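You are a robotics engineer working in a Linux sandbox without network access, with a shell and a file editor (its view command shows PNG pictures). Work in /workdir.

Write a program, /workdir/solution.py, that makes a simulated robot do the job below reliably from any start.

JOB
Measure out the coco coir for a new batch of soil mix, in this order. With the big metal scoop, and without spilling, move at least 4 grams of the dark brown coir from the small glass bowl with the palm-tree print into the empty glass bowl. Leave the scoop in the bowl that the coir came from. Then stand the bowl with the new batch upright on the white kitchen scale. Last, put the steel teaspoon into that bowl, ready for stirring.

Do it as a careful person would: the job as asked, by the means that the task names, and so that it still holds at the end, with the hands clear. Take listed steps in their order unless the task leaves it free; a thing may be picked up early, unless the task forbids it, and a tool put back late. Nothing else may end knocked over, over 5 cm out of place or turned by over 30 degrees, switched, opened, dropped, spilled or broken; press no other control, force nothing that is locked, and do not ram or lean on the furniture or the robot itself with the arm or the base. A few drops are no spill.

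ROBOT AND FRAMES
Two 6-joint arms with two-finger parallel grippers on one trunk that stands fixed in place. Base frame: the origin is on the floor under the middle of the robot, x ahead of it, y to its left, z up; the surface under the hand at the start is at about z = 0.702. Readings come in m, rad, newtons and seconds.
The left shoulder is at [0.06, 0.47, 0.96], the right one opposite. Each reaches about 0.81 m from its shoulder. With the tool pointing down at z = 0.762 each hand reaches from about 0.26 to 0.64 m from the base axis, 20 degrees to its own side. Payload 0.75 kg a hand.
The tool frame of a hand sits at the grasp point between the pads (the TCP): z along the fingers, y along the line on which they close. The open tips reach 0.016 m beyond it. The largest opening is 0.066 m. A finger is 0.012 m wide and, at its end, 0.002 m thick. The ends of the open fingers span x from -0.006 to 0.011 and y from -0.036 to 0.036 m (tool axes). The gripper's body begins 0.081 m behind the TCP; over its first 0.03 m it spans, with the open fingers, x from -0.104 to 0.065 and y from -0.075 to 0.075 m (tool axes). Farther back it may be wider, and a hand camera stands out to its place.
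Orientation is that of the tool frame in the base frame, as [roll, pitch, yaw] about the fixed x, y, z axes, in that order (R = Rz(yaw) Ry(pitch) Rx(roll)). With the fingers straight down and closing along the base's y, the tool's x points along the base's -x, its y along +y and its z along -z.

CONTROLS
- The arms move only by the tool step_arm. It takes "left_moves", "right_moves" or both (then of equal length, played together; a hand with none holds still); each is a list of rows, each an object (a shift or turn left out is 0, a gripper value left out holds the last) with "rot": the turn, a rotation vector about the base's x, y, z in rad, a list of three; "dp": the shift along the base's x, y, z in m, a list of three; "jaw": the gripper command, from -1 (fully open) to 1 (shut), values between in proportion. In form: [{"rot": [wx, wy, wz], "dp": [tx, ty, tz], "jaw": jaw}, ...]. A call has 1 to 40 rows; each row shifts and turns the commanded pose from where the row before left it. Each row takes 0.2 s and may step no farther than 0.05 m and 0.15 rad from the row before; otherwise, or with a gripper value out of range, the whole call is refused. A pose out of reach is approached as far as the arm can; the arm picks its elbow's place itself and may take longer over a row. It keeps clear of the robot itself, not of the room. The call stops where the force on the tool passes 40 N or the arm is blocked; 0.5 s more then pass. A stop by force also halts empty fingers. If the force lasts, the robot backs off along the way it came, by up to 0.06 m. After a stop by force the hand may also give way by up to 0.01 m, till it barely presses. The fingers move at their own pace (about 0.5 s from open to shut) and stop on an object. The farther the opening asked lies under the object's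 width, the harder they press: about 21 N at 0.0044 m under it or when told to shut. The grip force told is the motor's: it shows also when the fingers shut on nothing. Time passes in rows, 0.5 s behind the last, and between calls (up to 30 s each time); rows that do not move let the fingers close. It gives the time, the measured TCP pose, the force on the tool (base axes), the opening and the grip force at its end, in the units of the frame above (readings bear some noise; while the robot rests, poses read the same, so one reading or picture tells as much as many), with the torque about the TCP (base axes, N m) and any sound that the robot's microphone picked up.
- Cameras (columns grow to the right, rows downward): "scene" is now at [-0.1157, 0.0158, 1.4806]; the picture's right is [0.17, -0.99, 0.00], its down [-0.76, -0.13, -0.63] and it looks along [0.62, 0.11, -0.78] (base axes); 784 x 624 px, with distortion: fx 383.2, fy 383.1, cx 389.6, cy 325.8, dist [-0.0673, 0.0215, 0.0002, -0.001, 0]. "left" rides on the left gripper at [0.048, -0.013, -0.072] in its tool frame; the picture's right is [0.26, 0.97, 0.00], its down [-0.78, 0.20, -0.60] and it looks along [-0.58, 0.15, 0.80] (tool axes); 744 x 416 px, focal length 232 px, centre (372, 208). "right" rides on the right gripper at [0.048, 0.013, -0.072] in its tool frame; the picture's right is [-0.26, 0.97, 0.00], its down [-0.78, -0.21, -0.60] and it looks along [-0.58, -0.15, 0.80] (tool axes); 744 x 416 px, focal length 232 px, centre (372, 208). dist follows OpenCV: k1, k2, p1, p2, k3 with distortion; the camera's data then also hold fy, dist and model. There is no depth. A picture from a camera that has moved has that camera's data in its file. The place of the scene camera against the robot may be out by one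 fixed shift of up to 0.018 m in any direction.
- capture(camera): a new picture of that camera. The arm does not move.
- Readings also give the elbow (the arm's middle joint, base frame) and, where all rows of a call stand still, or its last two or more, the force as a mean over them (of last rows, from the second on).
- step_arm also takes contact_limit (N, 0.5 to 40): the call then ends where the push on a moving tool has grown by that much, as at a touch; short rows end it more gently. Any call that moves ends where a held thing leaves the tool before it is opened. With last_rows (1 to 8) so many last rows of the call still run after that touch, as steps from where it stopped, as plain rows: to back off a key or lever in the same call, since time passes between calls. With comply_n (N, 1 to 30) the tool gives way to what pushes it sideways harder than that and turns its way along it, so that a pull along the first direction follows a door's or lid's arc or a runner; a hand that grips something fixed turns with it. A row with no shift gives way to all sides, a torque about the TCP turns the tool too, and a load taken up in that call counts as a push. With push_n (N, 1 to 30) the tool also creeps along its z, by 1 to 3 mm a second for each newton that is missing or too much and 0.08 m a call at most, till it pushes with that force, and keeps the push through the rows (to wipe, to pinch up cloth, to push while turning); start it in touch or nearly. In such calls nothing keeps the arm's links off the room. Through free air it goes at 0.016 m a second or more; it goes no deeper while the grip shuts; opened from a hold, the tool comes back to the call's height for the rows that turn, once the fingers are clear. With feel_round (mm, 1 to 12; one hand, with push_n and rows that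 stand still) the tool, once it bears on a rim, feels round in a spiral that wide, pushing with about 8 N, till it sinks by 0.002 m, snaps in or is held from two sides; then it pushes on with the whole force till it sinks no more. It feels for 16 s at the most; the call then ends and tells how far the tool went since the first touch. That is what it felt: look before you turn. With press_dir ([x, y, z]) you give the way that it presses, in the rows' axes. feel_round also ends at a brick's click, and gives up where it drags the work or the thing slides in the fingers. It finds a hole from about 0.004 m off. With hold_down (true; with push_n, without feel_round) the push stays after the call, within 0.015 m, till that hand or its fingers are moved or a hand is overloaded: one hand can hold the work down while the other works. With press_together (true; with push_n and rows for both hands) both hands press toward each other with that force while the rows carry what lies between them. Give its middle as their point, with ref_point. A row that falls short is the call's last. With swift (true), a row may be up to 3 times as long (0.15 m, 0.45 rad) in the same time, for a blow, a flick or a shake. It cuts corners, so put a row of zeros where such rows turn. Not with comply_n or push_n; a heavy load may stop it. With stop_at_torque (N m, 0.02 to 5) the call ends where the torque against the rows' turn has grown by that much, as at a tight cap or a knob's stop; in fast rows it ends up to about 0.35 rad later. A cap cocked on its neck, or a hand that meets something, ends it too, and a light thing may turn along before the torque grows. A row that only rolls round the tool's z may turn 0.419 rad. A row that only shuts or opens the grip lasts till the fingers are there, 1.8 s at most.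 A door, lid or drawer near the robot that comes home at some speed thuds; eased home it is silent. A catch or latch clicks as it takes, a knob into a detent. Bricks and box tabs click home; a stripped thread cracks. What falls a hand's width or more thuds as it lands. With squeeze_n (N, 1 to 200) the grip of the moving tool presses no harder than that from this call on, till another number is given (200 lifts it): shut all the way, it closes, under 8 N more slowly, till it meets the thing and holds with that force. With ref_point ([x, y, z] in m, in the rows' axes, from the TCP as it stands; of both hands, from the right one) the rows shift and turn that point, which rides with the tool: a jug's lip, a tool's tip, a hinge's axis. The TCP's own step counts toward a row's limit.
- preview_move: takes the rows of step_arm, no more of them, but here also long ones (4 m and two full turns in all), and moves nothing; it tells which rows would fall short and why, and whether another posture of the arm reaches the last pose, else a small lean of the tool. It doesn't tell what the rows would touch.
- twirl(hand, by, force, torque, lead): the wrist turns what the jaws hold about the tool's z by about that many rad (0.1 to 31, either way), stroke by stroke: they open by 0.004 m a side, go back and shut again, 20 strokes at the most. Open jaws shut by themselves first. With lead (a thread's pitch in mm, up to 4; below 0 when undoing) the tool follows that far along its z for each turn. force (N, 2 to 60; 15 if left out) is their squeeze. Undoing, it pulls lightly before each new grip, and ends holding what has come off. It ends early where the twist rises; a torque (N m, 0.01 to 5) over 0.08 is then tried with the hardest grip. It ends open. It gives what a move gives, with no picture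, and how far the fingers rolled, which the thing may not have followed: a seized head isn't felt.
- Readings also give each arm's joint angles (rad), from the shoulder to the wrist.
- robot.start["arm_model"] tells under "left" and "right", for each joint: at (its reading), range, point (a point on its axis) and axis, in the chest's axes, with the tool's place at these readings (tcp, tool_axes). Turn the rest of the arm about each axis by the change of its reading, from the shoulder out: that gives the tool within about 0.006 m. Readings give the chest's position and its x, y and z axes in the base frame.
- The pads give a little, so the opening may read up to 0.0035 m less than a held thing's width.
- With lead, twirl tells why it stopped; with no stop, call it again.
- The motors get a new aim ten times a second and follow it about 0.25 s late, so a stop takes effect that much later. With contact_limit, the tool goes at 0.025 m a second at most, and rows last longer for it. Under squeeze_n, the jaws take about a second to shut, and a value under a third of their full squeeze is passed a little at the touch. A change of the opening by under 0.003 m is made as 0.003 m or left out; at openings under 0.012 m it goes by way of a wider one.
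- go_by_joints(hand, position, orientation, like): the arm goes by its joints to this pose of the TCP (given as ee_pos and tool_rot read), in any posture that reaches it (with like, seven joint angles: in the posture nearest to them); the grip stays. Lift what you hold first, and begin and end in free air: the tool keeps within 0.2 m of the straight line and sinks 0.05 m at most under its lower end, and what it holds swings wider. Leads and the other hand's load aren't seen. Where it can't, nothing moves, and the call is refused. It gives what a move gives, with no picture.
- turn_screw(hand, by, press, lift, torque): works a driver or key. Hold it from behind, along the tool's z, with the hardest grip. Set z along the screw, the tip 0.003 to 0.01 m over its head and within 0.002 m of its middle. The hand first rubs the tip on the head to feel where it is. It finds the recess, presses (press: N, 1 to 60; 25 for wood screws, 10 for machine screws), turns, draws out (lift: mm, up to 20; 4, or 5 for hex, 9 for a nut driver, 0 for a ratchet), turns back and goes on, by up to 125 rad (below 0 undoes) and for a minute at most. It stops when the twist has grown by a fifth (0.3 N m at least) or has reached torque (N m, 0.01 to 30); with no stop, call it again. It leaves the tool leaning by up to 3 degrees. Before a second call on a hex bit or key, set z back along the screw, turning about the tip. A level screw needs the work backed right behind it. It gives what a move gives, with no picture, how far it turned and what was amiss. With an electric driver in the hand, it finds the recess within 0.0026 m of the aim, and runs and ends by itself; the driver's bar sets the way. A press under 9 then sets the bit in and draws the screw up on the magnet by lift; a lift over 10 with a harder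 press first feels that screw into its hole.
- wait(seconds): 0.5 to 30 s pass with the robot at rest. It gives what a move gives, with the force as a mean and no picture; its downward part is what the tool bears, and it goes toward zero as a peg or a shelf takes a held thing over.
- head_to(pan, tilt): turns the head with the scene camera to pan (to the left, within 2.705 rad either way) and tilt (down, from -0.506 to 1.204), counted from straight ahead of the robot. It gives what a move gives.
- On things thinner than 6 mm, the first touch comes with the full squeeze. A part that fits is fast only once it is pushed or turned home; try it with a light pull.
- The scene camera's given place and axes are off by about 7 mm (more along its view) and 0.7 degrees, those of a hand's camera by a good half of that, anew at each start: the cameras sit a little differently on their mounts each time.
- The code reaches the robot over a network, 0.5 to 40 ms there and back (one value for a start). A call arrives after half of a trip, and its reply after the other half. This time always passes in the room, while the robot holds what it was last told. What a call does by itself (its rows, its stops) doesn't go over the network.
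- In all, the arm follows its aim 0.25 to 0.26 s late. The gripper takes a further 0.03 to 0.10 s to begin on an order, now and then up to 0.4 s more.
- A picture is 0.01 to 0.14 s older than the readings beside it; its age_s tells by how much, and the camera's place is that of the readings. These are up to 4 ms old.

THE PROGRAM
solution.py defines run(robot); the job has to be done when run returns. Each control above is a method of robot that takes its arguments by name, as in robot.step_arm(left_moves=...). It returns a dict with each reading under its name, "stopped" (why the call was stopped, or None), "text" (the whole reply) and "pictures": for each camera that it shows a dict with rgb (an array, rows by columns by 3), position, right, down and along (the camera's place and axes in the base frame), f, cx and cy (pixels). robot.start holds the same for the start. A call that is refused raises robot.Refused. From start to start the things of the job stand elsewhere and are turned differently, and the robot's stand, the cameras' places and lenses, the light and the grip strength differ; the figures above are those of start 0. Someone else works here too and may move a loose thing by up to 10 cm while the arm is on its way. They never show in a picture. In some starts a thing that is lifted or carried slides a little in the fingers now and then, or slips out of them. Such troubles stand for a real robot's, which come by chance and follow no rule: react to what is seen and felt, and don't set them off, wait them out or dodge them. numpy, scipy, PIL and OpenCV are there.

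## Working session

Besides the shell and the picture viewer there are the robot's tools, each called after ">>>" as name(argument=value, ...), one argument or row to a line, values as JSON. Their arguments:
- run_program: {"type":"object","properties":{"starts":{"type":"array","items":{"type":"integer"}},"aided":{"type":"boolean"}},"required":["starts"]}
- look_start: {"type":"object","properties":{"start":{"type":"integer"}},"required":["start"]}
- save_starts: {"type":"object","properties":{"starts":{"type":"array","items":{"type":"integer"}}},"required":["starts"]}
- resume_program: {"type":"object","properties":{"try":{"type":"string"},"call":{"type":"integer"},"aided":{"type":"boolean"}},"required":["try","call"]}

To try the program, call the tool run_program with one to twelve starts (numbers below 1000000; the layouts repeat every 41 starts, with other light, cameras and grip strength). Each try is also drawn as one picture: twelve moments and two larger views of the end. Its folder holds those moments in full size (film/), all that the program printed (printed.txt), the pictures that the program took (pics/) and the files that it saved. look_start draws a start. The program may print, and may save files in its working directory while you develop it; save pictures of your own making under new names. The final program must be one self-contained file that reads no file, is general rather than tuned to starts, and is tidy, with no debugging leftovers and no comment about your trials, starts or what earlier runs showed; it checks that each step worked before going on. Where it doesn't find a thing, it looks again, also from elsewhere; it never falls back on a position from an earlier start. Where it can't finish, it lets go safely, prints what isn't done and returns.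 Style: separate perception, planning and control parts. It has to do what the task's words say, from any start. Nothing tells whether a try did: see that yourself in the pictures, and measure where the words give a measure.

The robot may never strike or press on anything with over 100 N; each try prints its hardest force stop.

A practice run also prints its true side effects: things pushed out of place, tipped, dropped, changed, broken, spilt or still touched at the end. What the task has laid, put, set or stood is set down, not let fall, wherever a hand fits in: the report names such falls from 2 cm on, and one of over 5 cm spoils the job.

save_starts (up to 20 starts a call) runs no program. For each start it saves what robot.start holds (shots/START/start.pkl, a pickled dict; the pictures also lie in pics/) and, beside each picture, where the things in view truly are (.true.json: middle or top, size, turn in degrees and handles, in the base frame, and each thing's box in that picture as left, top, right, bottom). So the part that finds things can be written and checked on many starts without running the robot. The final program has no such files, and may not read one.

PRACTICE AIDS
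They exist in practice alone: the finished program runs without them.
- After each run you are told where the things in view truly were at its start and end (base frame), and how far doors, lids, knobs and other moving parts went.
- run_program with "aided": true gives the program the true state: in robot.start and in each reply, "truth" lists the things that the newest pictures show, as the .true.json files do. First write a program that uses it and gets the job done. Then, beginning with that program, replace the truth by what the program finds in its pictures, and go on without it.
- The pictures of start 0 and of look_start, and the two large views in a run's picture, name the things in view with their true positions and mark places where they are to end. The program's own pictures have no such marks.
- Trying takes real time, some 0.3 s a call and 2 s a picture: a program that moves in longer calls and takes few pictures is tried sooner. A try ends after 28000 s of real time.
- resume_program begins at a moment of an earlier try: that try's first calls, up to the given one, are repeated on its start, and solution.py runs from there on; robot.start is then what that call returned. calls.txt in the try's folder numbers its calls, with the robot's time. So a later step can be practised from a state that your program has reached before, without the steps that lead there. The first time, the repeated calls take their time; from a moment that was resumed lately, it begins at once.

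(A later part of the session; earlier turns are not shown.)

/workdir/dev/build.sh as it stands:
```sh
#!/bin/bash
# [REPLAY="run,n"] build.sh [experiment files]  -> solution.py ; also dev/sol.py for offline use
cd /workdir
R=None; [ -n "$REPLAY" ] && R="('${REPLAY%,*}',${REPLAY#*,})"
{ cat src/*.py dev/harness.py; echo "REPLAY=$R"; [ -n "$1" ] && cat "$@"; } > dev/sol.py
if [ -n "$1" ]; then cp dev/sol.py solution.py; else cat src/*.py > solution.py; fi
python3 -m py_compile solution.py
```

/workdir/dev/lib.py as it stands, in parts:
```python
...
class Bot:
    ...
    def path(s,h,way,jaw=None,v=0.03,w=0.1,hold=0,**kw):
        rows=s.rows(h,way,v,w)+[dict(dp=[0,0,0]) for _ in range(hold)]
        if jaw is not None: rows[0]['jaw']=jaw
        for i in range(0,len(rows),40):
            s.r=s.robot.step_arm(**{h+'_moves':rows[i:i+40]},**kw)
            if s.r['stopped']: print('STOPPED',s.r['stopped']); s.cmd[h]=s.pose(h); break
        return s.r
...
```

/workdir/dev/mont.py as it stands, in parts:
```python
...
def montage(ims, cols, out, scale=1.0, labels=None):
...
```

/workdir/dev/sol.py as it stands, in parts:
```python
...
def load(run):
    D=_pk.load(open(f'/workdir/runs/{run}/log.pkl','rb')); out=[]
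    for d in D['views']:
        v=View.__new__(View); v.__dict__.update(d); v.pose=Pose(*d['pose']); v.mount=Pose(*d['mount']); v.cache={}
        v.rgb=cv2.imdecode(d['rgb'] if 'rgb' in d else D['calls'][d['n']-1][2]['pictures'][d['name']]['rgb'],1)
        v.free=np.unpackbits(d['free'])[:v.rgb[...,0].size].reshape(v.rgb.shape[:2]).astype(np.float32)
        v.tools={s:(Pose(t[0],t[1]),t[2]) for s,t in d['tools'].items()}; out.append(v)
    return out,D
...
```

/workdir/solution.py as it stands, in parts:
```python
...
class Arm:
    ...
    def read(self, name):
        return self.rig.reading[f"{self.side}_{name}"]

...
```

>>> run_program(
  starts=[288,293,297,301,306,311,316,322],
  aided=true,
)

```text
start 288: the program ran to its end; ended at 789 s after 401 calls; force stops 0; side effects: none; picture: runs/038_start288/film.png
truly, at the start (base frame, m): flour scoop middle [0.323, -0.315, 0.723], turned -129.0 degrees; small palm-print bowl middle [0.51, -0.22, 0.738], turned -90.0 degrees; medium palm-print bowl middle [0.42, -0.05, 0.742], turned -90.0 degrees; kitchen scale pan top [0.388, 0.14, 0.72], turned -90.0 degrees; teaspoon middle [0.554, -0.057, 0.709], turned 84.0 degrees; kitchen scale tare button middle [0.284, 0.085, 0.721], slid to -0.0 (shut 0.0, open 0.002); kitchen scale middle [0.37, 0.14, 0.711], turned -90.0 degrees; small nursery pot middle [0.545, -0.42, 0.744], turned -90.0 degrees; plain glass tumbler middle [0.565, 0.325, 0.745], turned -20.0 degrees; small flamingo bowl middle [0.66, 0.195, 0.738], turned -35.0 degrees
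truly, at the end (base frame, m): flour scoop middle [0.458, -0.209, 0.79], turned 169.0 degrees; small palm-print bowl middle [0.51, -0.22, 0.738], turned -90.0 degrees; medium palm-print bowl middle [0.386, 0.14, 0.76], turned -102.0 degrees; kitchen scale pan top [0.388, 0.14, 0.72], turned -90.0 degrees; teaspoon middle [0.367, 0.159, 0.769], turned -38.0 degrees; small nursery pot middle [0.545, -0.42, 0.744], turned -90.0 degrees; wooden spoon middle [0.3, -0.7, 0.71], turned -90.0 degrees; plain glass tumbler middle [0.565, 0.325, 0.745], turned -20.0 degrees
truly, parts that move: kitchen scale tare button slides from 0 (shut) to 2 (open) mm: -0 at the start, -0 to -0 on the way, -0 at the end; left table drawer slides from 0 (shut) to 300 (open) mm: 0 at the start, 0 to 0 on the way, 0 at the end
g=4.4 g=6.9

start 293: the program ran to its end; ended at 687 s after 351 calls; force stops 0; side effects: none; picture: runs/038_start293/film.png
truly, at the start (base frame, m): flour scoop middle [0.319, -0.161, 0.723], turned 96.0 degrees; small palm-print bowl middle [0.46, -0.12, 0.738], turned -90.0 degrees; medium palm-print bowl middle [0.37, 0.05, 0.742], turned -90.0 degrees; kitchen scale pan top [0.338, 0.24, 0.72], turned -90.0 degrees; teaspoon middle [0.531, 0.095, 0.709], turned -58.0 degrees; small nursery pot middle [0.495, -0.32, 0.744], turned -90.0 degrees; kitchen scale middle [0.32, 0.24, 0.711], turned -90.0 degrees; kitchen scale tare button middle [0.234, 0.185, 0.721], slid to -0.0 (shut 0.0, open 0.002); potted climbing plant middle [0.69, -0.27, 0.815], turned -90.0 degrees; small flamingo bowl middle [0.61, 0.295, 0.738], turned -35.0 degrees; plain glass tumbler middle [0.515, 0.425, 0.745], turned -20.0 degrees
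truly, at the end (base frame, m): flour scoop middle [0.415, -0.095, 0.787], turned 153.0 degrees; small palm-print bowl middle [0.46, -0.12, 0.738], turned -90.0 degrees; medium palm-print bowl middle [0.337, 0.239, 0.76], turned -86.0 degrees; kitchen scale pan top [0.338, 0.24, 0.72], turned -90.0 degrees; teaspoon middle [0.321, 0.244, 0.76], turned -48.0 degrees; wooden spoon middle [0.25, -0.6, 0.71], turned -90.0 degrees; plain glass tumbler middle [0.515, 0.425, 0.745], turned -20.0 degrees; small nursery pot middle [0.495, -0.32, 0.744], turned -90.0 degrees; measuring jug middle [0.5, -0.75, 0.774], turned -70.0 degrees
truly, parts that move: kitchen scale tare button slides from 0 (shut) to 2 (open) mm: -0 at the start, -0 to -0 on the way, -0 at the end
g=3.8 g=5.6

start 297: the program ran to its end; ended at 913 s after 441 calls; force stops 0; side effects: none; picture: runs/038_start297/film.png
truly, at the start (base frame, m): flour scoop middle [0.27, -0.4, 0.723], turned -86.0 degrees; small palm-print bowl middle [0.41, -0.22, 0.738], turned -90.0 degrees; medium palm-print bowl middle [0.32, -0.05, 0.742], turned -90.0 degrees; kitchen scale pan top [0.288, 0.14, 0.72], turned -90.0 degrees; teaspoon middle [0.497, -0.021, 0.709], turned -36.0 degrees; kitchen scale middle [0.27, 0.14, 0.711], turned -90.0 degrees; small flamingo bowl middle [0.56, 0.195, 0.738], turned -35.0 degrees; small nursery pot middle [0.445, -0.42, 0.744], turned -90.0 degrees; plain glass tumbler middle [0.465, 0.325, 0.745], turned -20.0 degrees; potted climbing plant middle [0.64, -0.37, 0.815], turned -90.0 degrees; paper cocktail parasol middle [0.771, 0.12, 0.83], turned -85.0 degrees
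truly, at the end (base frame, m): flour scoop middle [0.402, -0.272, 0.791], turned -103.0 degrees; small palm-print bowl middle [0.41, -0.22, 0.738], turned -90.0 degrees; medium palm-print bowl middle [0.288, 0.141, 0.76], turned -93.0 degrees; kitchen scale pan top [0.288, 0.14, 0.72], turned -90.0 degrees; teaspoon middle [0.282, 0.15, 0.759], turned -47.0 degrees; small nursery pot middle [0.445, -0.42, 0.744], turned -90.0 degrees; plain glass tumbler middle [0.465, 0.325, 0.745], turned -20.0 degrees; potted climbing plant middle [0.64, -0.369, 0.815], turned -90.0 degrees; wooden spoon middle [0.2, -0.7, 0.71], turned -90.0 degrees
truly, parts that move: kitchen scale tare button slides from 0 (shut) to 2 (open) mm: -0 at the start, -0 to -0 on the way, -0 at the end
T: 66 the scoop isn't where it was
g=3.8 g=3.9 g=6.0

start 301: the program ran to its end; ended at 678 s after 330 calls; force stops 0; side effects: none; picture: runs/038_start301/film.png
truly, at the start (base frame, m): flour scoop middle [0.255, -0.361, 0.723], turned 133.0 degrees; small palm-print bowl middle [0.46, -0.22, 0.738], turned -90.0 degrees; medium palm-print bowl middle [0.37, -0.05, 0.742], turned -90.0 degrees; kitchen scale pan top [0.338, 0.14, 0.72], turned -90.0 degrees; teaspoon middle [0.552, -0.054, 0.709], turned -150.0 degrees; kitchen scale middle [0.32, 0.14, 0.711], turned -90.0 degrees; kitchen scale tare button middle [0.234, 0.085, 0.721], slid to -0.0 (shut 0.0, open 0.002); small nursery pot middle [0.495, -0.42, 0.744], turned -90.0 degrees; small flamingo bowl middle [0.61, 0.195, 0.738], turned -35.0 degrees; potted climbing plant middle [0.69, -0.37, 0.815], turned -90.0 degrees; plain glass tumbler middle [0.515, 0.325, 0.745], turned -20.0 degrees
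truly, at the end (base frame, m): flour scoop middle [0.431, -0.26, 0.786], turned -118.0 degrees; small palm-print bowl middle [0.46, -0.22, 0.738], turned -90.0 degrees; medium palm-print bowl middle [0.338, 0.14, 0.76], turned -94.0 degrees; kitchen scale pan top [0.338, 0.14, 0.72], turned -90.0 degrees; teaspoon middle [0.333, 0.161, 0.762], turned -31.0 degrees; small nursery pot middle [0.495, -0.42, 0.744], turned -90.0 degrees; wooden spoon middle [0.25, -0.7, 0.71], turned -90.0 degrees; plain glass tumbler middle [0.515, 0.325, 0.745], turned -20.0 degrees
truly, parts that move: kitchen scale tare button slides from 0 (shut) to 2 (open) mm: -0 at the start, -0 to -0 on the way, -0 at the end
T: 66 the scoop isn't where it was
g=7.1

start 306: the program ran to its end; ended at 986 s after 459 calls; force stops 0; side effects: none; picture: runs/038_start306/film.png
truly, at the start (base frame, m): flour scoop middle [0.237, -0.232, 0.723], turned 45.0 degrees; small palm-print bowl middle [0.46, -0.17, 0.738], turned -90.0 degrees; medium palm-print bowl middle [0.37, 0.0, 0.742], turned -90.0 degrees; kitchen scale pan top [0.338, 0.19, 0.72], turned -90.0 degrees; teaspoon middle [0.566, 0.044, 0.709], turned 120.0 degrees; kitchen scale tare button middle [0.234, 0.135, 0.721], slid to -0.0 (shut 0.0, open 0.002); small nursery pot middle [0.495, -0.37, 0.744], turned -90.0 degrees; kitchen scale middle [0.32, 0.19, 0.711], turned -90.0 degrees; potted climbing plant middle [0.69, -0.32, 0.815], turned -90.0 degrees
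truly, at the end (base frame, m): flour scoop middle [0.434, -0.213, 0.789], turned -119.0 degrees; small palm-print bowl middle [0.46, -0.17, 0.738], turned -90.0 degrees; medium palm-print bowl middle [0.336, 0.19, 0.76], turned -93.0 degrees; kitchen scale pan top [0.338, 0.19, 0.72], turned -90.0 degrees; teaspoon middle [0.321, 0.195, 0.76], turned 8.0 degrees; small nursery pot middle [0.495, -0.37, 0.744], turned -90.0 degrees; plain glass tumbler middle [0.515, 0.375, 0.745], turned -20.0 degrees; wooden spoon middle [0.25, -0.65, 0.71], turned -90.0 degrees; measuring jug middle [0.5, -0.8, 0.774], turned -70.0 degrees
truly, parts that move: kitchen scale tare button slides from 0 (shut) to 2 (open) mm: -0 at the start, -0 to -0 on the way, -0 at the end
g=0.5 g=4.5 g=6.3

start 311: the program ran to its end; ended at 582 s after 288 calls; force stops 0; side effects: none; picture: runs/038_start311/film.png
truly, at the start (base frame, m): flour scoop middle [0.26, -0.163, 0.723], turned 77.0 degrees; small palm-print bowl middle [0.46, -0.12, 0.738], turned -90.0 degrees; medium palm-print bowl middle [0.321, 0.056, 0.742], turned 91.0 degrees; kitchen scale pan top [0.338, 0.24, 0.72], turned -90.0 degrees; teaspoon middle [0.555, 0.108, 0.709], turned -69.0 degrees; kitchen scale tare button middle [0.234, 0.185, 0.721], slid to -0.0 (shut 0.0, open 0.002); kitchen scale middle [0.32, 0.24, 0.711], turned -90.0 degrees
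truly, at the end (base frame, m): flour scoop middle [0.409, -0.127, 0.789], turned -166.0 degrees; small palm-print bowl middle [0.46, -0.12, 0.738], turned -90.0 degrees; medium palm-print bowl middle [0.338, 0.242, 0.76], turned 85.0 degrees; kitchen scale pan top [0.338, 0.24, 0.72], turned -90.0 degrees; teaspoon middle [0.327, 0.243, 0.76], turned 7.0 degrees; wooden spoon middle [0.25, -0.6, 0.71], turned -90.0 degrees; plain glass tumbler middle [0.515, 0.425, 0.745], turned -20.0 degrees; measuring jug middle [0.5, -0.75, 0.774], turned -70.0 degrees; small nursery pot middle [0.495, -0.32, 0.744], turned -90.0 degrees; kitchen scale middle [0.32, 0.24, 0.711], turned -90.0 degrees
truly, parts that move: kitchen scale tare button slides from 0 (shut) to 2 (open) mm: -0 at the start, -0 to -0 on the way, -0 at the end
g=8.4

start 316: the program ran to its end; ended at 658 s after 342 calls; force stops 0; side effects: none; picture: runs/038_start316/film.png
truly, at the start (base frame, m): flour scoop middle [0.264, -0.185, 0.723], turned 99.0 degrees; small palm-print bowl middle [0.51, -0.17, 0.738], turned -90.0 degrees; medium palm-print bowl middle [0.42, 0.0, 0.742], turned -90.0 degrees; kitchen scale pan top [0.388, 0.19, 0.72], turned -90.0 degrees; teaspoon middle [0.58, -0.019, 0.709], turned -124.0 degrees; small nursery pot middle [0.545, -0.37, 0.744], turned -90.0 degrees; kitchen scale tare button middle [0.284, 0.135, 0.721], slid to -0.0 (shut 0.0, open 0.002); kitchen scale middle [0.37, 0.19, 0.711], turned -90.0 degrees; potted climbing plant middle [0.74, -0.32, 0.815], turned -90.0 degrees
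truly, at the end (base frame, m): flour scoop middle [0.46, -0.164, 0.787], turned -179.0 degrees; small palm-print bowl middle [0.511, -0.17, 0.738], turned -90.0 degrees; medium palm-print bowl middle [0.388, 0.187, 0.76], turned -97.0 degrees; kitchen scale pan top [0.388, 0.19, 0.72], turned -90.0 degrees; teaspoon middle [0.374, 0.191, 0.759], turned -3.0 degrees; wooden spoon middle [0.3, -0.65, 0.71], turned -90.0 degrees; small nursery pot middle [0.545, -0.37, 0.744], turned -90.0 degrees; plain glass tumbler middle [0.565, 0.375, 0.745], turned -20.0 degrees
truly, parts that move: kitchen scale tare button slides from 0 (shut) to 2 (open) mm: -0 at the start, -0 to -0 on the way, -0 at the end; left table drawer slides from 0 (shut) to 300 (open) mm: 0 at the start, 0 to 0 on the way, 0 at the end
g=6.7

start 322: the program ran to its end; ended at 741 s after 374 calls; force stops 0; side effects: none; picture: runs/038_start322/film.png
truly, at the start (base frame, m): flour scoop middle [0.273, -0.225, 0.723], turned 70.0 degrees; small palm-print bowl middle [0.46, -0.07, 0.738], turned -90.0 degrees; medium palm-print bowl middle [0.37, 0.1, 0.742], turned -90.0 degrees; kitchen scale pan top [0.338, 0.29, 0.72], turned -90.0 degrees; teaspoon middle [0.596, 0.162, 0.709], turned -157.0 degrees; kitchen scale middle [0.32, 0.29, 0.711], turned -90.0 degrees; kitchen scale tare button middle [0.234, 0.235, 0.721], slid to -0.0 (shut 0.0, open 0.002); small nursery pot middle [0.495, -0.27, 0.744], turned -90.0 degrees; potted climbing plant middle [0.69, -0.22, 0.815], turned -90.0 degrees; small flamingo bowl middle [0.61, 0.345, 0.738], turned -35.0 degrees
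truly, at the end (base frame, m): flour scoop middle [0.418, -0.043, 0.788], turned 150.0 degrees; small palm-print bowl middle [0.46, -0.07, 0.738], turned -90.0 degrees; medium palm-print bowl middle [0.337, 0.293, 0.76], turned -94.0 degrees; kitchen scale pan top [0.338, 0.29, 0.72], turned -90.0 degrees; teaspoon middle [0.336, 0.304, 0.759], turned -69.0 degrees; wooden spoon middle [0.25, -0.55, 0.71], turned -90.0 degrees; plain glass tumbler middle [0.515, 0.475, 0.745], turned -20.0 degrees; measuring jug middle [0.5, -0.7, 0.774], turned -70.0 degrees; kitchen scale middle [0.32, 0.29, 0.711], turned -90.0 degrees; small nursery pot middle [0.495, -0.27, 0.744], turned -90.0 degrees
truly, parts that move: kitchen scale tare button slides from 0 (shut) to 2 (open) mm: -0 at the start, -0 to -0 on the way, -0 at the end; plant mister bottle trigger turns from 0 (shut) to 20 (open) degrees: -0 at the start, -0 to -0 on the way, -0 at the end
g=4.2 g=5.0
```

```bash
cd /workdir; cat dev/mont.py; python3 dev/mont.py view/a.png 4 1 runs/038_start*/display.png; ls runs/038_start*/display.png
```

```text
import sys, cv2, numpy as np
def montage(ims, cols, out, scale=1.0, labels=None):
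    ims=[cv2.resize(i,None,fx=scale,fy=scale,interpolation=cv2.INTER_AREA if scale<1 else cv2.INTER_CUBIC) if scale!=1 else i.copy() for i in ims]
    h=max(i.shape[0] for i in ims); w=max(i.shape[1] for i in ims)
    rows=(len(ims)+cols-1)//cols
    M=np.zeros((rows*h,cols*w,3),np.uint8)
    for k,i in enumerate(ims):
        if i.ndim==2: i=cv2.cvtColor(i,cv2.COLOR_GRAY2BGR)
        if labels is not None: cv2.putText(i,str(labels[k]),(3,14),0,0.5,(0,255,255),1)
        M[(k//cols)*h:(k//cols)*h+i.shape[0],(k%cols)*w:(k%cols)*w+i.shape[1]]=i
    cv2.imwrite(out,M)
if __name__=='__main__':
    out,cols,scale=sys.argv[1],int(sys.argv[2]),float(sys.argv[3])
    montage([cv2.imread(f) for f in sys.argv[4:]],cols,out,scale,[f.split('/')[-1] for f in sys.argv[4:]])
runs/038_start288/display.png
runs/038_start293/display.png
runs/038_start297/display.png
runs/038_start301/display.png
runs/038_start306/display.png
runs/038_start311/display.png
runs/038_start316/display.png
runs/038_start322/display.png
```

View /workdir/view/a.png

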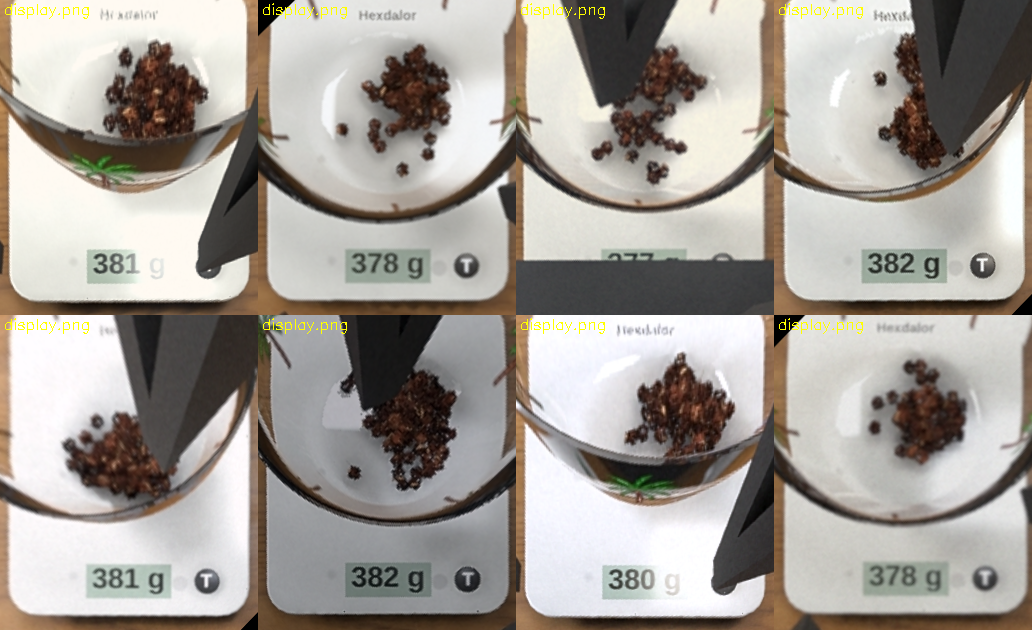

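```bash
cd /workdir; cp -r src dev/src_1715; dev/build.sh; awk 'length>120' solution.py | wc -l; wc -l solution.py; grep -nE "truth|open\(|pickle|imwrite|start [0-9]|trial|TODO|debug" solution.py; python3 - <<'E'
import ast,re,collections
src=open('solution.py').read(); t=ast.parse(src)
names=set()
for n in ast.walk(t):
    if isinstance(n,(ast.FunctionDef,ast.ClassDef)): names.add(n.name)
    if isinstance(n,ast.Name) and isinstance(n.ctx,ast.Store): names.add(n.id)
    if isinstance(n,ast.Attribute) and isinstance(n.ctx,ast.Store): names.add(n.attr)
    if isinstance(n,ast.alias): names.add((n.asname or n.name).split('.')[0])
c=collections.Counter(re.findall(r'\w+',src))
print('used once:',[n for n in names if c[n]<2 and not n.startswith('__')])
E
sed -n 1,40p solution.py; cat dev/disp2.py
```

```text
0
2058 solution.py
used once: []
"""Measure out coco coir: scoop it into the empty bowl, leave the scoop in the
coir bowl, stand the new batch on the scale and put the teaspoon into it.

Parts: geometry, control, perception, planning, and the job that ties them together.
All lengths are in metres, all angles in radians, all poses in the base frame.
"""
from contextlib import suppress
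from copy import copy
from functools import lru_cache, partial

import cv2
import numpy as np
from scipy import ndimage
from scipy.sparse.csgraph import dijkstra
from scipy.spatial.distance import cdist
from scipy.spatial.transform import Rotation

cv2.setNumThreads(1)

# =============================================================================
# Geometry
# =============================================================================

TABLE = 0.702
PLATE = np.array([[-0.5, -0.7, 0.765], [0.185, 0.7, 0.832]])
UP = np.array([0.0, 0.0, 1.0])
SIDES = ("right", "left")


class Trouble(Exception):
    """A step that could not be done."""


class NoWay(Trouble):
    """A step for which no move can be planned."""


def unit(v):
    v = np.asarray(v, float)
    return v / np.linalg.norm(v, axis=-1, keepdims=True)
import sys,glob,re,cv2; sys.path.insert(0,'/workdir/dev')
from mont import montage
ims=[];lab=[]
for d in sorted(glob.glob(f'/workdir/runs/{sys.argv[1]}_*')):
    im=cv2.imread(d+'/display.png')
    if im is None: continue
    g=re.findall(r'grams ([0-9.]+)',open(d+'/out.txt').read()); ims.append(im[190:]); lab.append(d.split('start')[1]+' est '+(g[-1][:3] if g else '-'))
montage(ims,4,'/workdir/view/m1.png',1,lab)
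```

>>> run_program(
  starts=[400,401,402,403,404,405,406,407],
)

```text
start 400: the program ran to its end; ended at 631 s after 325 calls; force stops 0; side effects: none; picture: runs/039_start400/film.png
truly, at the start (base frame, m): flour scoop middle [0.299, -0.223, 0.723], turned -148.0 degrees; small palm-print bowl middle [0.51, -0.12, 0.738], turned -90.0 degrees; medium palm-print bowl middle [0.42, 0.05, 0.742], turned -90.0 degrees; kitchen scale pan top [0.388, 0.24, 0.72], turned -90.0 degrees; teaspoon middle [0.518, 0.231, 0.709], turned -97.0 degrees; kitchen scale tare button middle [0.284, 0.185, 0.721], slid to -0.0 (shut 0.0, open 0.002); kitchen scale middle [0.37, 0.24, 0.711], turned -90.0 degrees; small nursery pot middle [0.545, -0.32, 0.744], turned -90.0 degrees
truly, at the end (base frame, m): flour scoop middle [0.461, -0.104, 0.789], turned 167.0 degrees; small palm-print bowl middle [0.51, -0.12, 0.738], turned -90.0 degrees; medium palm-print bowl middle [0.389, 0.239, 0.76], turned -94.0 degrees; kitchen scale pan top [0.388, 0.24, 0.72], turned -90.0 degrees; teaspoon middle [0.39, 0.249, 0.759], turned -94.0 degrees; wooden spoon middle [0.3, -0.6, 0.71], turned -90.0 degrees; plain glass tumbler middle [0.565, 0.425, 0.745], turned -20.0 degrees; small nursery pot middle [0.545, -0.32, 0.744], turned -90.0 degrees; measuring jug middle [0.55, -0.75, 0.774], turned -70.0 degrees
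truly, parts that move: kitchen scale tare button slides from 0 (shut) to 2 (open) mm: -0 at the start, -0 to -0 on the way, -0 at the end

start 401: the program ran to its end; ended at 725 s after 372 calls; force stops 0; side effects: none; picture: runs/039_start401/film.png
truly, at the start (base frame, m): flour scoop middle [0.253, -0.177, 0.723], turned 161.0 degrees; small palm-print bowl middle [0.46, -0.07, 0.738], turned -90.0 degrees; medium palm-print bowl middle [0.37, 0.1, 0.742], turned -90.0 degrees; kitchen scale pan top [0.338, 0.29, 0.72], turned -90.0 degrees; teaspoon middle [0.545, 0.161, 0.709], turned -159.0 degrees; kitchen scale middle [0.32, 0.29, 0.711], turned -90.0 degrees; kitchen scale tare button middle [0.234, 0.235, 0.721], slid to -0.0 (shut 0.0, open 0.002); small flamingo bowl middle [0.61, 0.345, 0.738], turned -35.0 degrees; small nursery pot middle [0.495, -0.27, 0.744], turned -90.0 degrees; plain glass tumbler middle [0.515, 0.475, 0.745], turned -20.0 degrees
truly, at the end (base frame, m): flour scoop middle [0.412, -0.056, 0.788], turned 166.0 degrees; small palm-print bowl middle [0.46, -0.07, 0.738], turned -90.0 degrees; medium palm-print bowl middle [0.337, 0.289, 0.76], turned -94.0 degrees; kitchen scale pan top [0.338, 0.29, 0.72], turned -90.0 degrees; teaspoon middle [0.32, 0.291, 0.759], turned 25.0 degrees; wooden spoon middle [0.25, -0.55, 0.71], turned -90.0 degrees; plain glass tumbler middle [0.515, 0.475, 0.745], turned -20.0 degrees; measuring jug middle [0.5, -0.7, 0.774], turned -70.0 degrees; kitchen scale middle [0.32, 0.29, 0.711], turned -90.0 degrees; small nursery pot middle [0.495, -0.27, 0.744], turned -90.0 degrees
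truly, parts that move: kitchen scale tare button slides from 0 (shut) to 2 (open) mm: -0 at the start, -0 to -0 on the way, -0 at the end; plant mister bottle trigger turns from 0 (shut) to 20 (open) degrees: -0 at the start, -0 to -0 on the way, -0 at the end

start 402: the program ran to its end; ended at 654 s after 322 calls; force stops 0; side effects: none; picture: runs/039_start402/film.png
truly, at the start (base frame, m): flour scoop middle [0.252, -0.184, 0.723], turned -147.0 degrees; small palm-print bowl middle [0.46, -0.12, 0.738], turned -90.0 degrees; medium palm-print bowl middle [0.37, 0.05, 0.742], turned -90.0 degrees; kitchen scale pan top [0.338, 0.24, 0.72], turned -90.0 degrees; teaspoon middle [0.48, 0.15, 0.709], turned -90.0 degrees; kitchen scale middle [0.32, 0.24, 0.711], turned -90.0 degrees; kitchen scale tare button middle [0.234, 0.185, 0.721], slid to -0.0 (shut 0.0, open 0.002); small flamingo bowl middle [0.61, 0.295, 0.738], turned -35.0 degrees; plain glass tumbler middle [0.515, 0.425, 0.745], turned -20.0 degrees
truly, at the end (base frame, m): flour scoop middle [0.411, -0.109, 0.789], turned 167.0 degrees; small palm-print bowl middle [0.46, -0.12, 0.738], turned -90.0 degrees; medium palm-print bowl middle [0.337, 0.238, 0.76], turned -86.0 degrees; kitchen scale pan top [0.338, 0.24, 0.72], turned -90.0 degrees; teaspoon middle [0.323, 0.233, 0.759], turned 27.0 degrees; wooden spoon middle [0.25, -0.6, 0.71], turned -90.0 degrees; plain glass tumbler middle [0.515, 0.425, 0.745], turned -20.0 degrees; small nursery pot middle [0.495, -0.32, 0.744], turned -90.0 degrees; measuring jug middle [0.5, -0.75, 0.774], turned -70.0 degrees; kitchen scale middle [0.32, 0.24, 0.711], turned -90.0 degrees
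truly, parts that move: kitchen scale tare button slides from 0 (shut) to 2 (open) mm: -0 at the start, -0 to -0 on the way, -0 at the end

start 403: the program ran to its end; ended at 623 s after 331 calls; force stops 0; side effects: none; picture: runs/039_start403/film.png
truly, at the start (base frame, m): flour scoop middle [0.244, -0.133, 0.723], turned 142.0 degrees; small palm-print bowl middle [0.46, -0.07, 0.738], turned -90.0 degrees; medium palm-print bowl middle [0.37, 0.1, 0.742], turned -90.0 degrees; kitchen scale pan top [0.338, 0.29, 0.72], turned -90.0 degrees; teaspoon middle [0.582, 0.116, 0.709], turned -81.0 degrees; small nursery pot middle [0.495, -0.27, 0.744], turned -90.0 degrees; kitchen scale middle [0.32, 0.29, 0.711], turned -90.0 degrees; kitchen scale tare button middle [0.234, 0.235, 0.721], slid to -0.0 (shut 0.0, open 0.002); potted climbing plant middle [0.69, -0.22, 0.815], turned -90.0 degrees; small flamingo bowl middle [0.61, 0.345, 0.738], turned -35.0 degrees
truly, at the end (base frame, m): flour scoop middle [0.407, -0.07, 0.79], turned -179.0 degrees; small palm-print bowl middle [0.46, -0.07, 0.738], turned -90.0 degrees; medium palm-print bowl middle [0.338, 0.292, 0.76], turned -98.0 degrees; kitchen scale pan top [0.338, 0.29, 0.72], turned -90.0 degrees; teaspoon middle [0.327, 0.302, 0.76], turned -17.0 degrees; wooden spoon middle [0.25, -0.55, 0.71], turned -90.0 degrees; plain glass tumbler middle [0.515, 0.475, 0.745], turned -20.0 degrees; measuring jug middle [0.5, -0.7, 0.774], turned -70.0 degrees; kitchen scale middle [0.32, 0.29, 0.711], turned -90.0 degrees; small nursery pot middle [0.495, -0.27, 0.744], turned -90.0 degrees
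truly, parts that move: kitchen scale tare button slides from 0 (shut) to 2 (open) mm: -0 at the start, -0 to -0 on the way, -0 at the end

start 404: the program ran to its end; ended at 728 s after 373 calls; force stops 0; side effects: none; picture: runs/039_start404/film.png
truly, at the start (base frame, m): flour scoop middle [0.273, -0.225, 0.723], turned 70.0 degrees; small palm-print bowl middle [0.46, -0.07, 0.738], turned -90.0 degrees; medium palm-print bowl middle [0.37, 0.1, 0.742], turned -90.0 degrees; kitchen scale pan top [0.338, 0.29, 0.72], turned -90.0 degrees; teaspoon middle [0.596, 0.162, 0.709], turned -157.0 degrees; small nursery pot middle [0.495, -0.27, 0.744], turned -90.0 degrees; kitchen scale middle [0.32, 0.29, 0.711], turned -90.0 degrees; kitchen scale tare button middle [0.234, 0.235, 0.721], slid to -0.0 (shut 0.0, open 0.002); potted climbing plant middle [0.69, -0.22, 0.815], turned -90.0 degrees; small flamingo bowl middle [0.61, 0.345, 0.738], turned -35.0 degrees; plain glass tumbler middle [0.515, 0.475, 0.745], turned -20.0 degrees
truly, at the end (base frame, m): flour scoop middle [0.419, -0.04, 0.788], turned 149.0 degrees; small palm-print bowl middle [0.46, -0.07, 0.738], turned -90.0 degrees; medium palm-print bowl middle [0.338, 0.292, 0.76], turned -92.0 degrees; kitchen scale pan top [0.338, 0.29, 0.72], turned -90.0 degrees; teaspoon middle [0.33, 0.301, 0.76], turned -74.0 degrees; wooden spoon middle [0.25, -0.55, 0.71], turned -90.0 degrees; plain glass tumbler middle [0.515, 0.475, 0.745], turned -20.0 degrees; measuring jug middle [0.5, -0.7, 0.774], turned -70.0 degrees; kitchen scale middle [0.32, 0.29, 0.711], turned -90.0 degrees; small nursery pot middle [0.495, -0.27, 0.744], turned -90.0 degrees
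truly, parts that move: kitchen scale tare button slides from 0 (shut) to 2 (open) mm: -0 at the start, -0 to -0 on the way, -0 at the end

start 405: the program ran to its end; ended at 758 s after 379 calls; force stops 0; side effects: none; picture: runs/039_start405/film.png
truly, at the start (base frame, m): flour scoop middle [0.294, -0.259, 0.723], turned -171.0 degrees; small palm-print bowl middle [0.51, -0.12, 0.738], turned -90.0 degrees; medium palm-print bowl middle [0.42, 0.05, 0.742], turned -90.0 degrees; kitchen scale pan top [0.388, 0.24, 0.72], turned -90.0 degrees; teaspoon middle [0.53, 0.15, 0.709], turned -90.0 degrees; kitchen scale tare button middle [0.284, 0.185, 0.721], slid to -0.0 (shut 0.0, open 0.002); small nursery pot middle [0.545, -0.32, 0.744], turned -90.0 degrees; kitchen scale middle [0.37, 0.24, 0.711], turned -90.0 degrees; potted climbing plant middle [0.74, -0.27, 0.815], turned -90.0 degrees
truly, at the end (base frame, m): flour scoop middle [0.459, -0.119, 0.788], turned -178.0 degrees; small palm-print bowl middle [0.51, -0.12, 0.738], turned -90.0 degrees; medium palm-print bowl middle [0.392, 0.24, 0.76], turned -56.0 degrees; kitchen scale pan top [0.388, 0.24, 0.72], turned -90.0 degrees; teaspoon middle [0.376, 0.237, 0.759], turned 41.0 degrees; wooden spoon middle [0.3, -0.6, 0.71], turned -90.0 degrees; plain glass tumbler middle [0.565, 0.425, 0.745], turned -20.0 degrees; measuring jug middle [0.55, -0.75, 0.774], turned -70.0 degrees; small nursery pot middle [0.545, -0.32, 0.744], turned -90.0 degrees; kitchen scale middle [0.37, 0.24, 0.711], turned -90.0 degrees
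truly, parts that move: kitchen scale tare button slides from 0 (shut) to 2 (open) mm: -0 at the start, -0 to -0 on the way, -0 at the end

start 406: the program ran to its end; ended at 683 s after 359 calls; force stops 0; side effects: none; picture: runs/039_start406/film.png
truly, at the start (base frame, m): flour scoop middle [0.243, -0.264, 0.723], turned -54.0 degrees; small palm-print bowl middle [0.447, -0.135, 0.738], turned 1.0 degrees; medium palm-print bowl middle [0.37, 0.05, 0.742], turned -90.0 degrees; kitchen scale pan top [0.338, 0.24, 0.72], turned -90.0 degrees; teaspoon middle [0.54, 0.049, 0.709], turned -59.0 degrees; kitchen scale tare button middle [0.234, 0.185, 0.721], slid to -0.0 (shut 0.0, open 0.002); kitchen scale middle [0.32, 0.24, 0.711], turned -90.0 degrees; small nursery pot middle [0.495, -0.32, 0.744], turned -90.0 degrees; potted climbing plant middle [0.69, -0.27, 0.815], turned -90.0 degrees; small flamingo bowl middle [0.61, 0.295, 0.738], turned -35.0 degrees
truly, at the end (base frame, m): flour scoop middle [0.397, -0.147, 0.789], turned -165.0 degrees; small palm-print bowl middle [0.447, -0.135, 0.738], turned 1.0 degrees; medium palm-print bowl middle [0.339, 0.239, 0.76], turned -88.0 degrees; kitchen scale pan top [0.338, 0.24, 0.72], turned -90.0 degrees; teaspoon middle [0.33, 0.247, 0.759], turned -44.0 degrees; wooden spoon middle [0.25, -0.6, 0.71], turned -90.0 degrees; plain glass tumbler middle [0.515, 0.425, 0.745], turned -20.0 degrees; small nursery pot middle [0.495, -0.32, 0.744], turned -90.0 degrees; measuring jug middle [0.5, -0.75, 0.774], turned -70.0 degrees; kitchen scale middle [0.32, 0.24, 0.711], turned -90.0 degrees
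truly, parts that move: kitchen scale tare button slides from 0 (shut) to 2 (open) mm: -0 at the start, -0 to -0 on the way, -0 at the end

start 407: the program ran to its end; ended at 712 s after 373 calls; force stops 0; side effects: none; picture: runs/039_start407/film.png
truly, at the start (base frame, m): flour scoop middle [0.28, -0.258, 0.723], turned 123.0 degrees; small palm-print bowl middle [0.46, -0.17, 0.738], turned -90.0 degrees; medium palm-print bowl middle [0.37, 0.0, 0.742], turned -90.0 degrees; kitchen scale pan top [0.338, 0.19, 0.72], turned -90.0 degrees; teaspoon middle [0.597, 0.036, 0.709], turned 104.0 degrees; kitchen scale tare button middle [0.234, 0.135, 0.721], slid to -0.0 (shut 0.0, open 0.002); kitchen scale middle [0.32, 0.19, 0.711], turned -90.0 degrees; small flamingo bowl middle [0.61, 0.245, 0.738], turned -35.0 degrees; plain glass tumbler middle [0.515, 0.375, 0.745], turned -20.0 degrees
truly, at the end (base frame, m): flour scoop middle [0.444, -0.22, 0.79], turned -106.0 degrees; small palm-print bowl middle [0.46, -0.17, 0.738], turned -90.0 degrees; medium palm-print bowl middle [0.335, 0.191, 0.76], turned -85.0 degrees; kitchen scale pan top [0.338, 0.19, 0.72], turned -90.0 degrees; teaspoon middle [0.336, 0.206, 0.76], turned -73.0 degrees; small nursery pot middle [0.495, -0.37, 0.744], turned -90.0 degrees; wooden spoon middle [0.25, -0.65, 0.71], turned -90.0 degrees; plain glass tumbler middle [0.515, 0.375, 0.745], turned -20.0 degrees; measuring jug middle [0.5, -0.8, 0.774], turned -70.0 degrees
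truly, parts that move: kitchen scale tare button slides from 0 (shut) to 2 (open) mm: -0 at the start, -0 to -0 on the way, -0 at the end
```

```bash
cd /workdir; ls runs/039_start400 runs/039_start400/film; ls runs/039_start400/pics | tail -24; cat runs/039_start400/pics/$(ls runs/039_start400/pics | grep json | tail -1) | head -c 900; echo; for d in runs/039_*; do echo $d $(cat $d/printed.txt) $(grep -ciE "left the tool|stopped" $d/calls.txt); done; tail -5 runs/039_start400/calls.txt
```

```text
runs/039_start400:
calls.txt
film
film.png
pics
printed.txt
solution.py

runs/039_start400/film:
00_0s.png
01_37s.png
02_77s.png
03_141s.png
04_177s.png
05_245s.png
06_322s.png
07_410s.png
08_459s.png
09_521s.png
10_584s.png
11_631s.png
317_scene.json
317_scene.png
325_right.json
325_right.png
328_right.json
328_right.png
331_left.json
331_left.png
332_scene.json
332_scene.png
336_right.json
336_right.png
339_right.json
339_right.png
342_left.json
342_left.png
343_scene.json
343_scene.png
352_left.json
352_left.png
355_left.json
355_left.png
356_scene.json
356_scene.png
{"position": [-0.1115, -0.0001, 1.4843], "right": [-0.0006, -1.0, 0.0], "down": [-0.7504, 0.0004, -0.661], "along": [0.661, -0.0004, -0.7504], "f": 410.7, "cx": 389.6, "cy": 325.8, "fy": 410.6, "dist": [-0.0673, 0.0215, 0.0002, -0.001, 0], "model": "radial", "age_s": 0.047}
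runs/039_start400 0
runs/039_start401 0
runs/039_start402 0
runs/039_start403 0
runs/039_start404 0
runs/039_start405 0
runs/039_start406 0
runs/039_start407 0
321 626.0 s step_arm
322 627.0 s wait
323 627.1 s capture
324 627.1 s capture
325 630.8 s step_arm
```

```bash
cd /workdir; cat > dev/disp3.py <<'E'
# disp3.py run start:x,y ...   (x,y = true pan top)  -> view/a.png: the display in the try's own last pictures
import sys,glob,json,cv2,numpy as np; sys.path.insert(0,'/workdir/dev')
from mont import montage
def proj(c,P):
    d=P-np.array(c['position']); x,y,z=(d@np.array(c[k]) for k in('right','down','along')); z=np.maximum(z,1e-3); x,y=x/z,y/z
    if 'dist' in c:
        r=x*x+y*y; k=1+c['dist'][0]*r+c['dist'][1]*r*r; x,y=x*k,y*k
    return (c['f']*x+c['cx']).astype(np.float32),(c.get('fy',c['f'])*y+c['cy']).astype(np.float32)
ims=[];lab=[]
for a in sys.argv[2:]:
    s,xy=a.split(':'); x,y=map(float,xy.split(',')); d=f'/workdir/runs/{sys.argv[1]}_start{s}/pics'
    A,B=np.meshgrid(np.arange(-0.065,-0.14,-0.0006),np.arange(0.065,-0.075,-0.0006),indexing='ij'); P=np.stack([x+A,y+B,0*A+0.72],-1)
    opts=[]
    for f in sorted(glob.glob(d+'/*.json'),key=lambda f:int(f.split('/')[-1].split('_')[0]))[-N:] if (N:=14) else []:
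        c=json.load(open(f)); im=cv2.imread(f[:-4]+'png'); u,v=proj(c,P); r=cv2.remap(im,u,v,cv2.INTER_CUBIC)
        b,g,rr=cv2.split(r.astype(float)+1); white=np.median(r.reshape(-1,3)[r.reshape(-1,3).min(1)>=np.percentile(r.min(2),70)],0)+1
        green=((g/white[1])/(rr/white[2])>1.07)&(g>70)&((b/white[0])/(rr/white[2])>0.98)
        res=np.hypot(u[60,0]-u[60,-1],v[60,0]-v[60,-1])*np.hypot(u[0,100]-u[-1,100],v[0,100]-v[-1,100])
        opts.append((min(green.sum(),1800)*min(res,9000)**0.5*(res<1e6),f.split('/')[-1][:-5],r))
    for o in sorted(opts,key=lambda o:-o[0])[:2]: ims.append(o[2]); lab.append(s+' '+o[1])
montage(ims,4,'/workdir/view/a.png',1,lab)
E
sed -i 's/\[-N:\] if (N:=14) else \[\]:/[-14:]:/' dev/disp3.py
python3 dev/disp3.py 039 400:.388,.24 401:.338,.29 402:.338,.24 403:.338,.29 404:.338,.29 405:.388,.24 406:.338,.24 407:.338,.19
```

```text
(no output)
```

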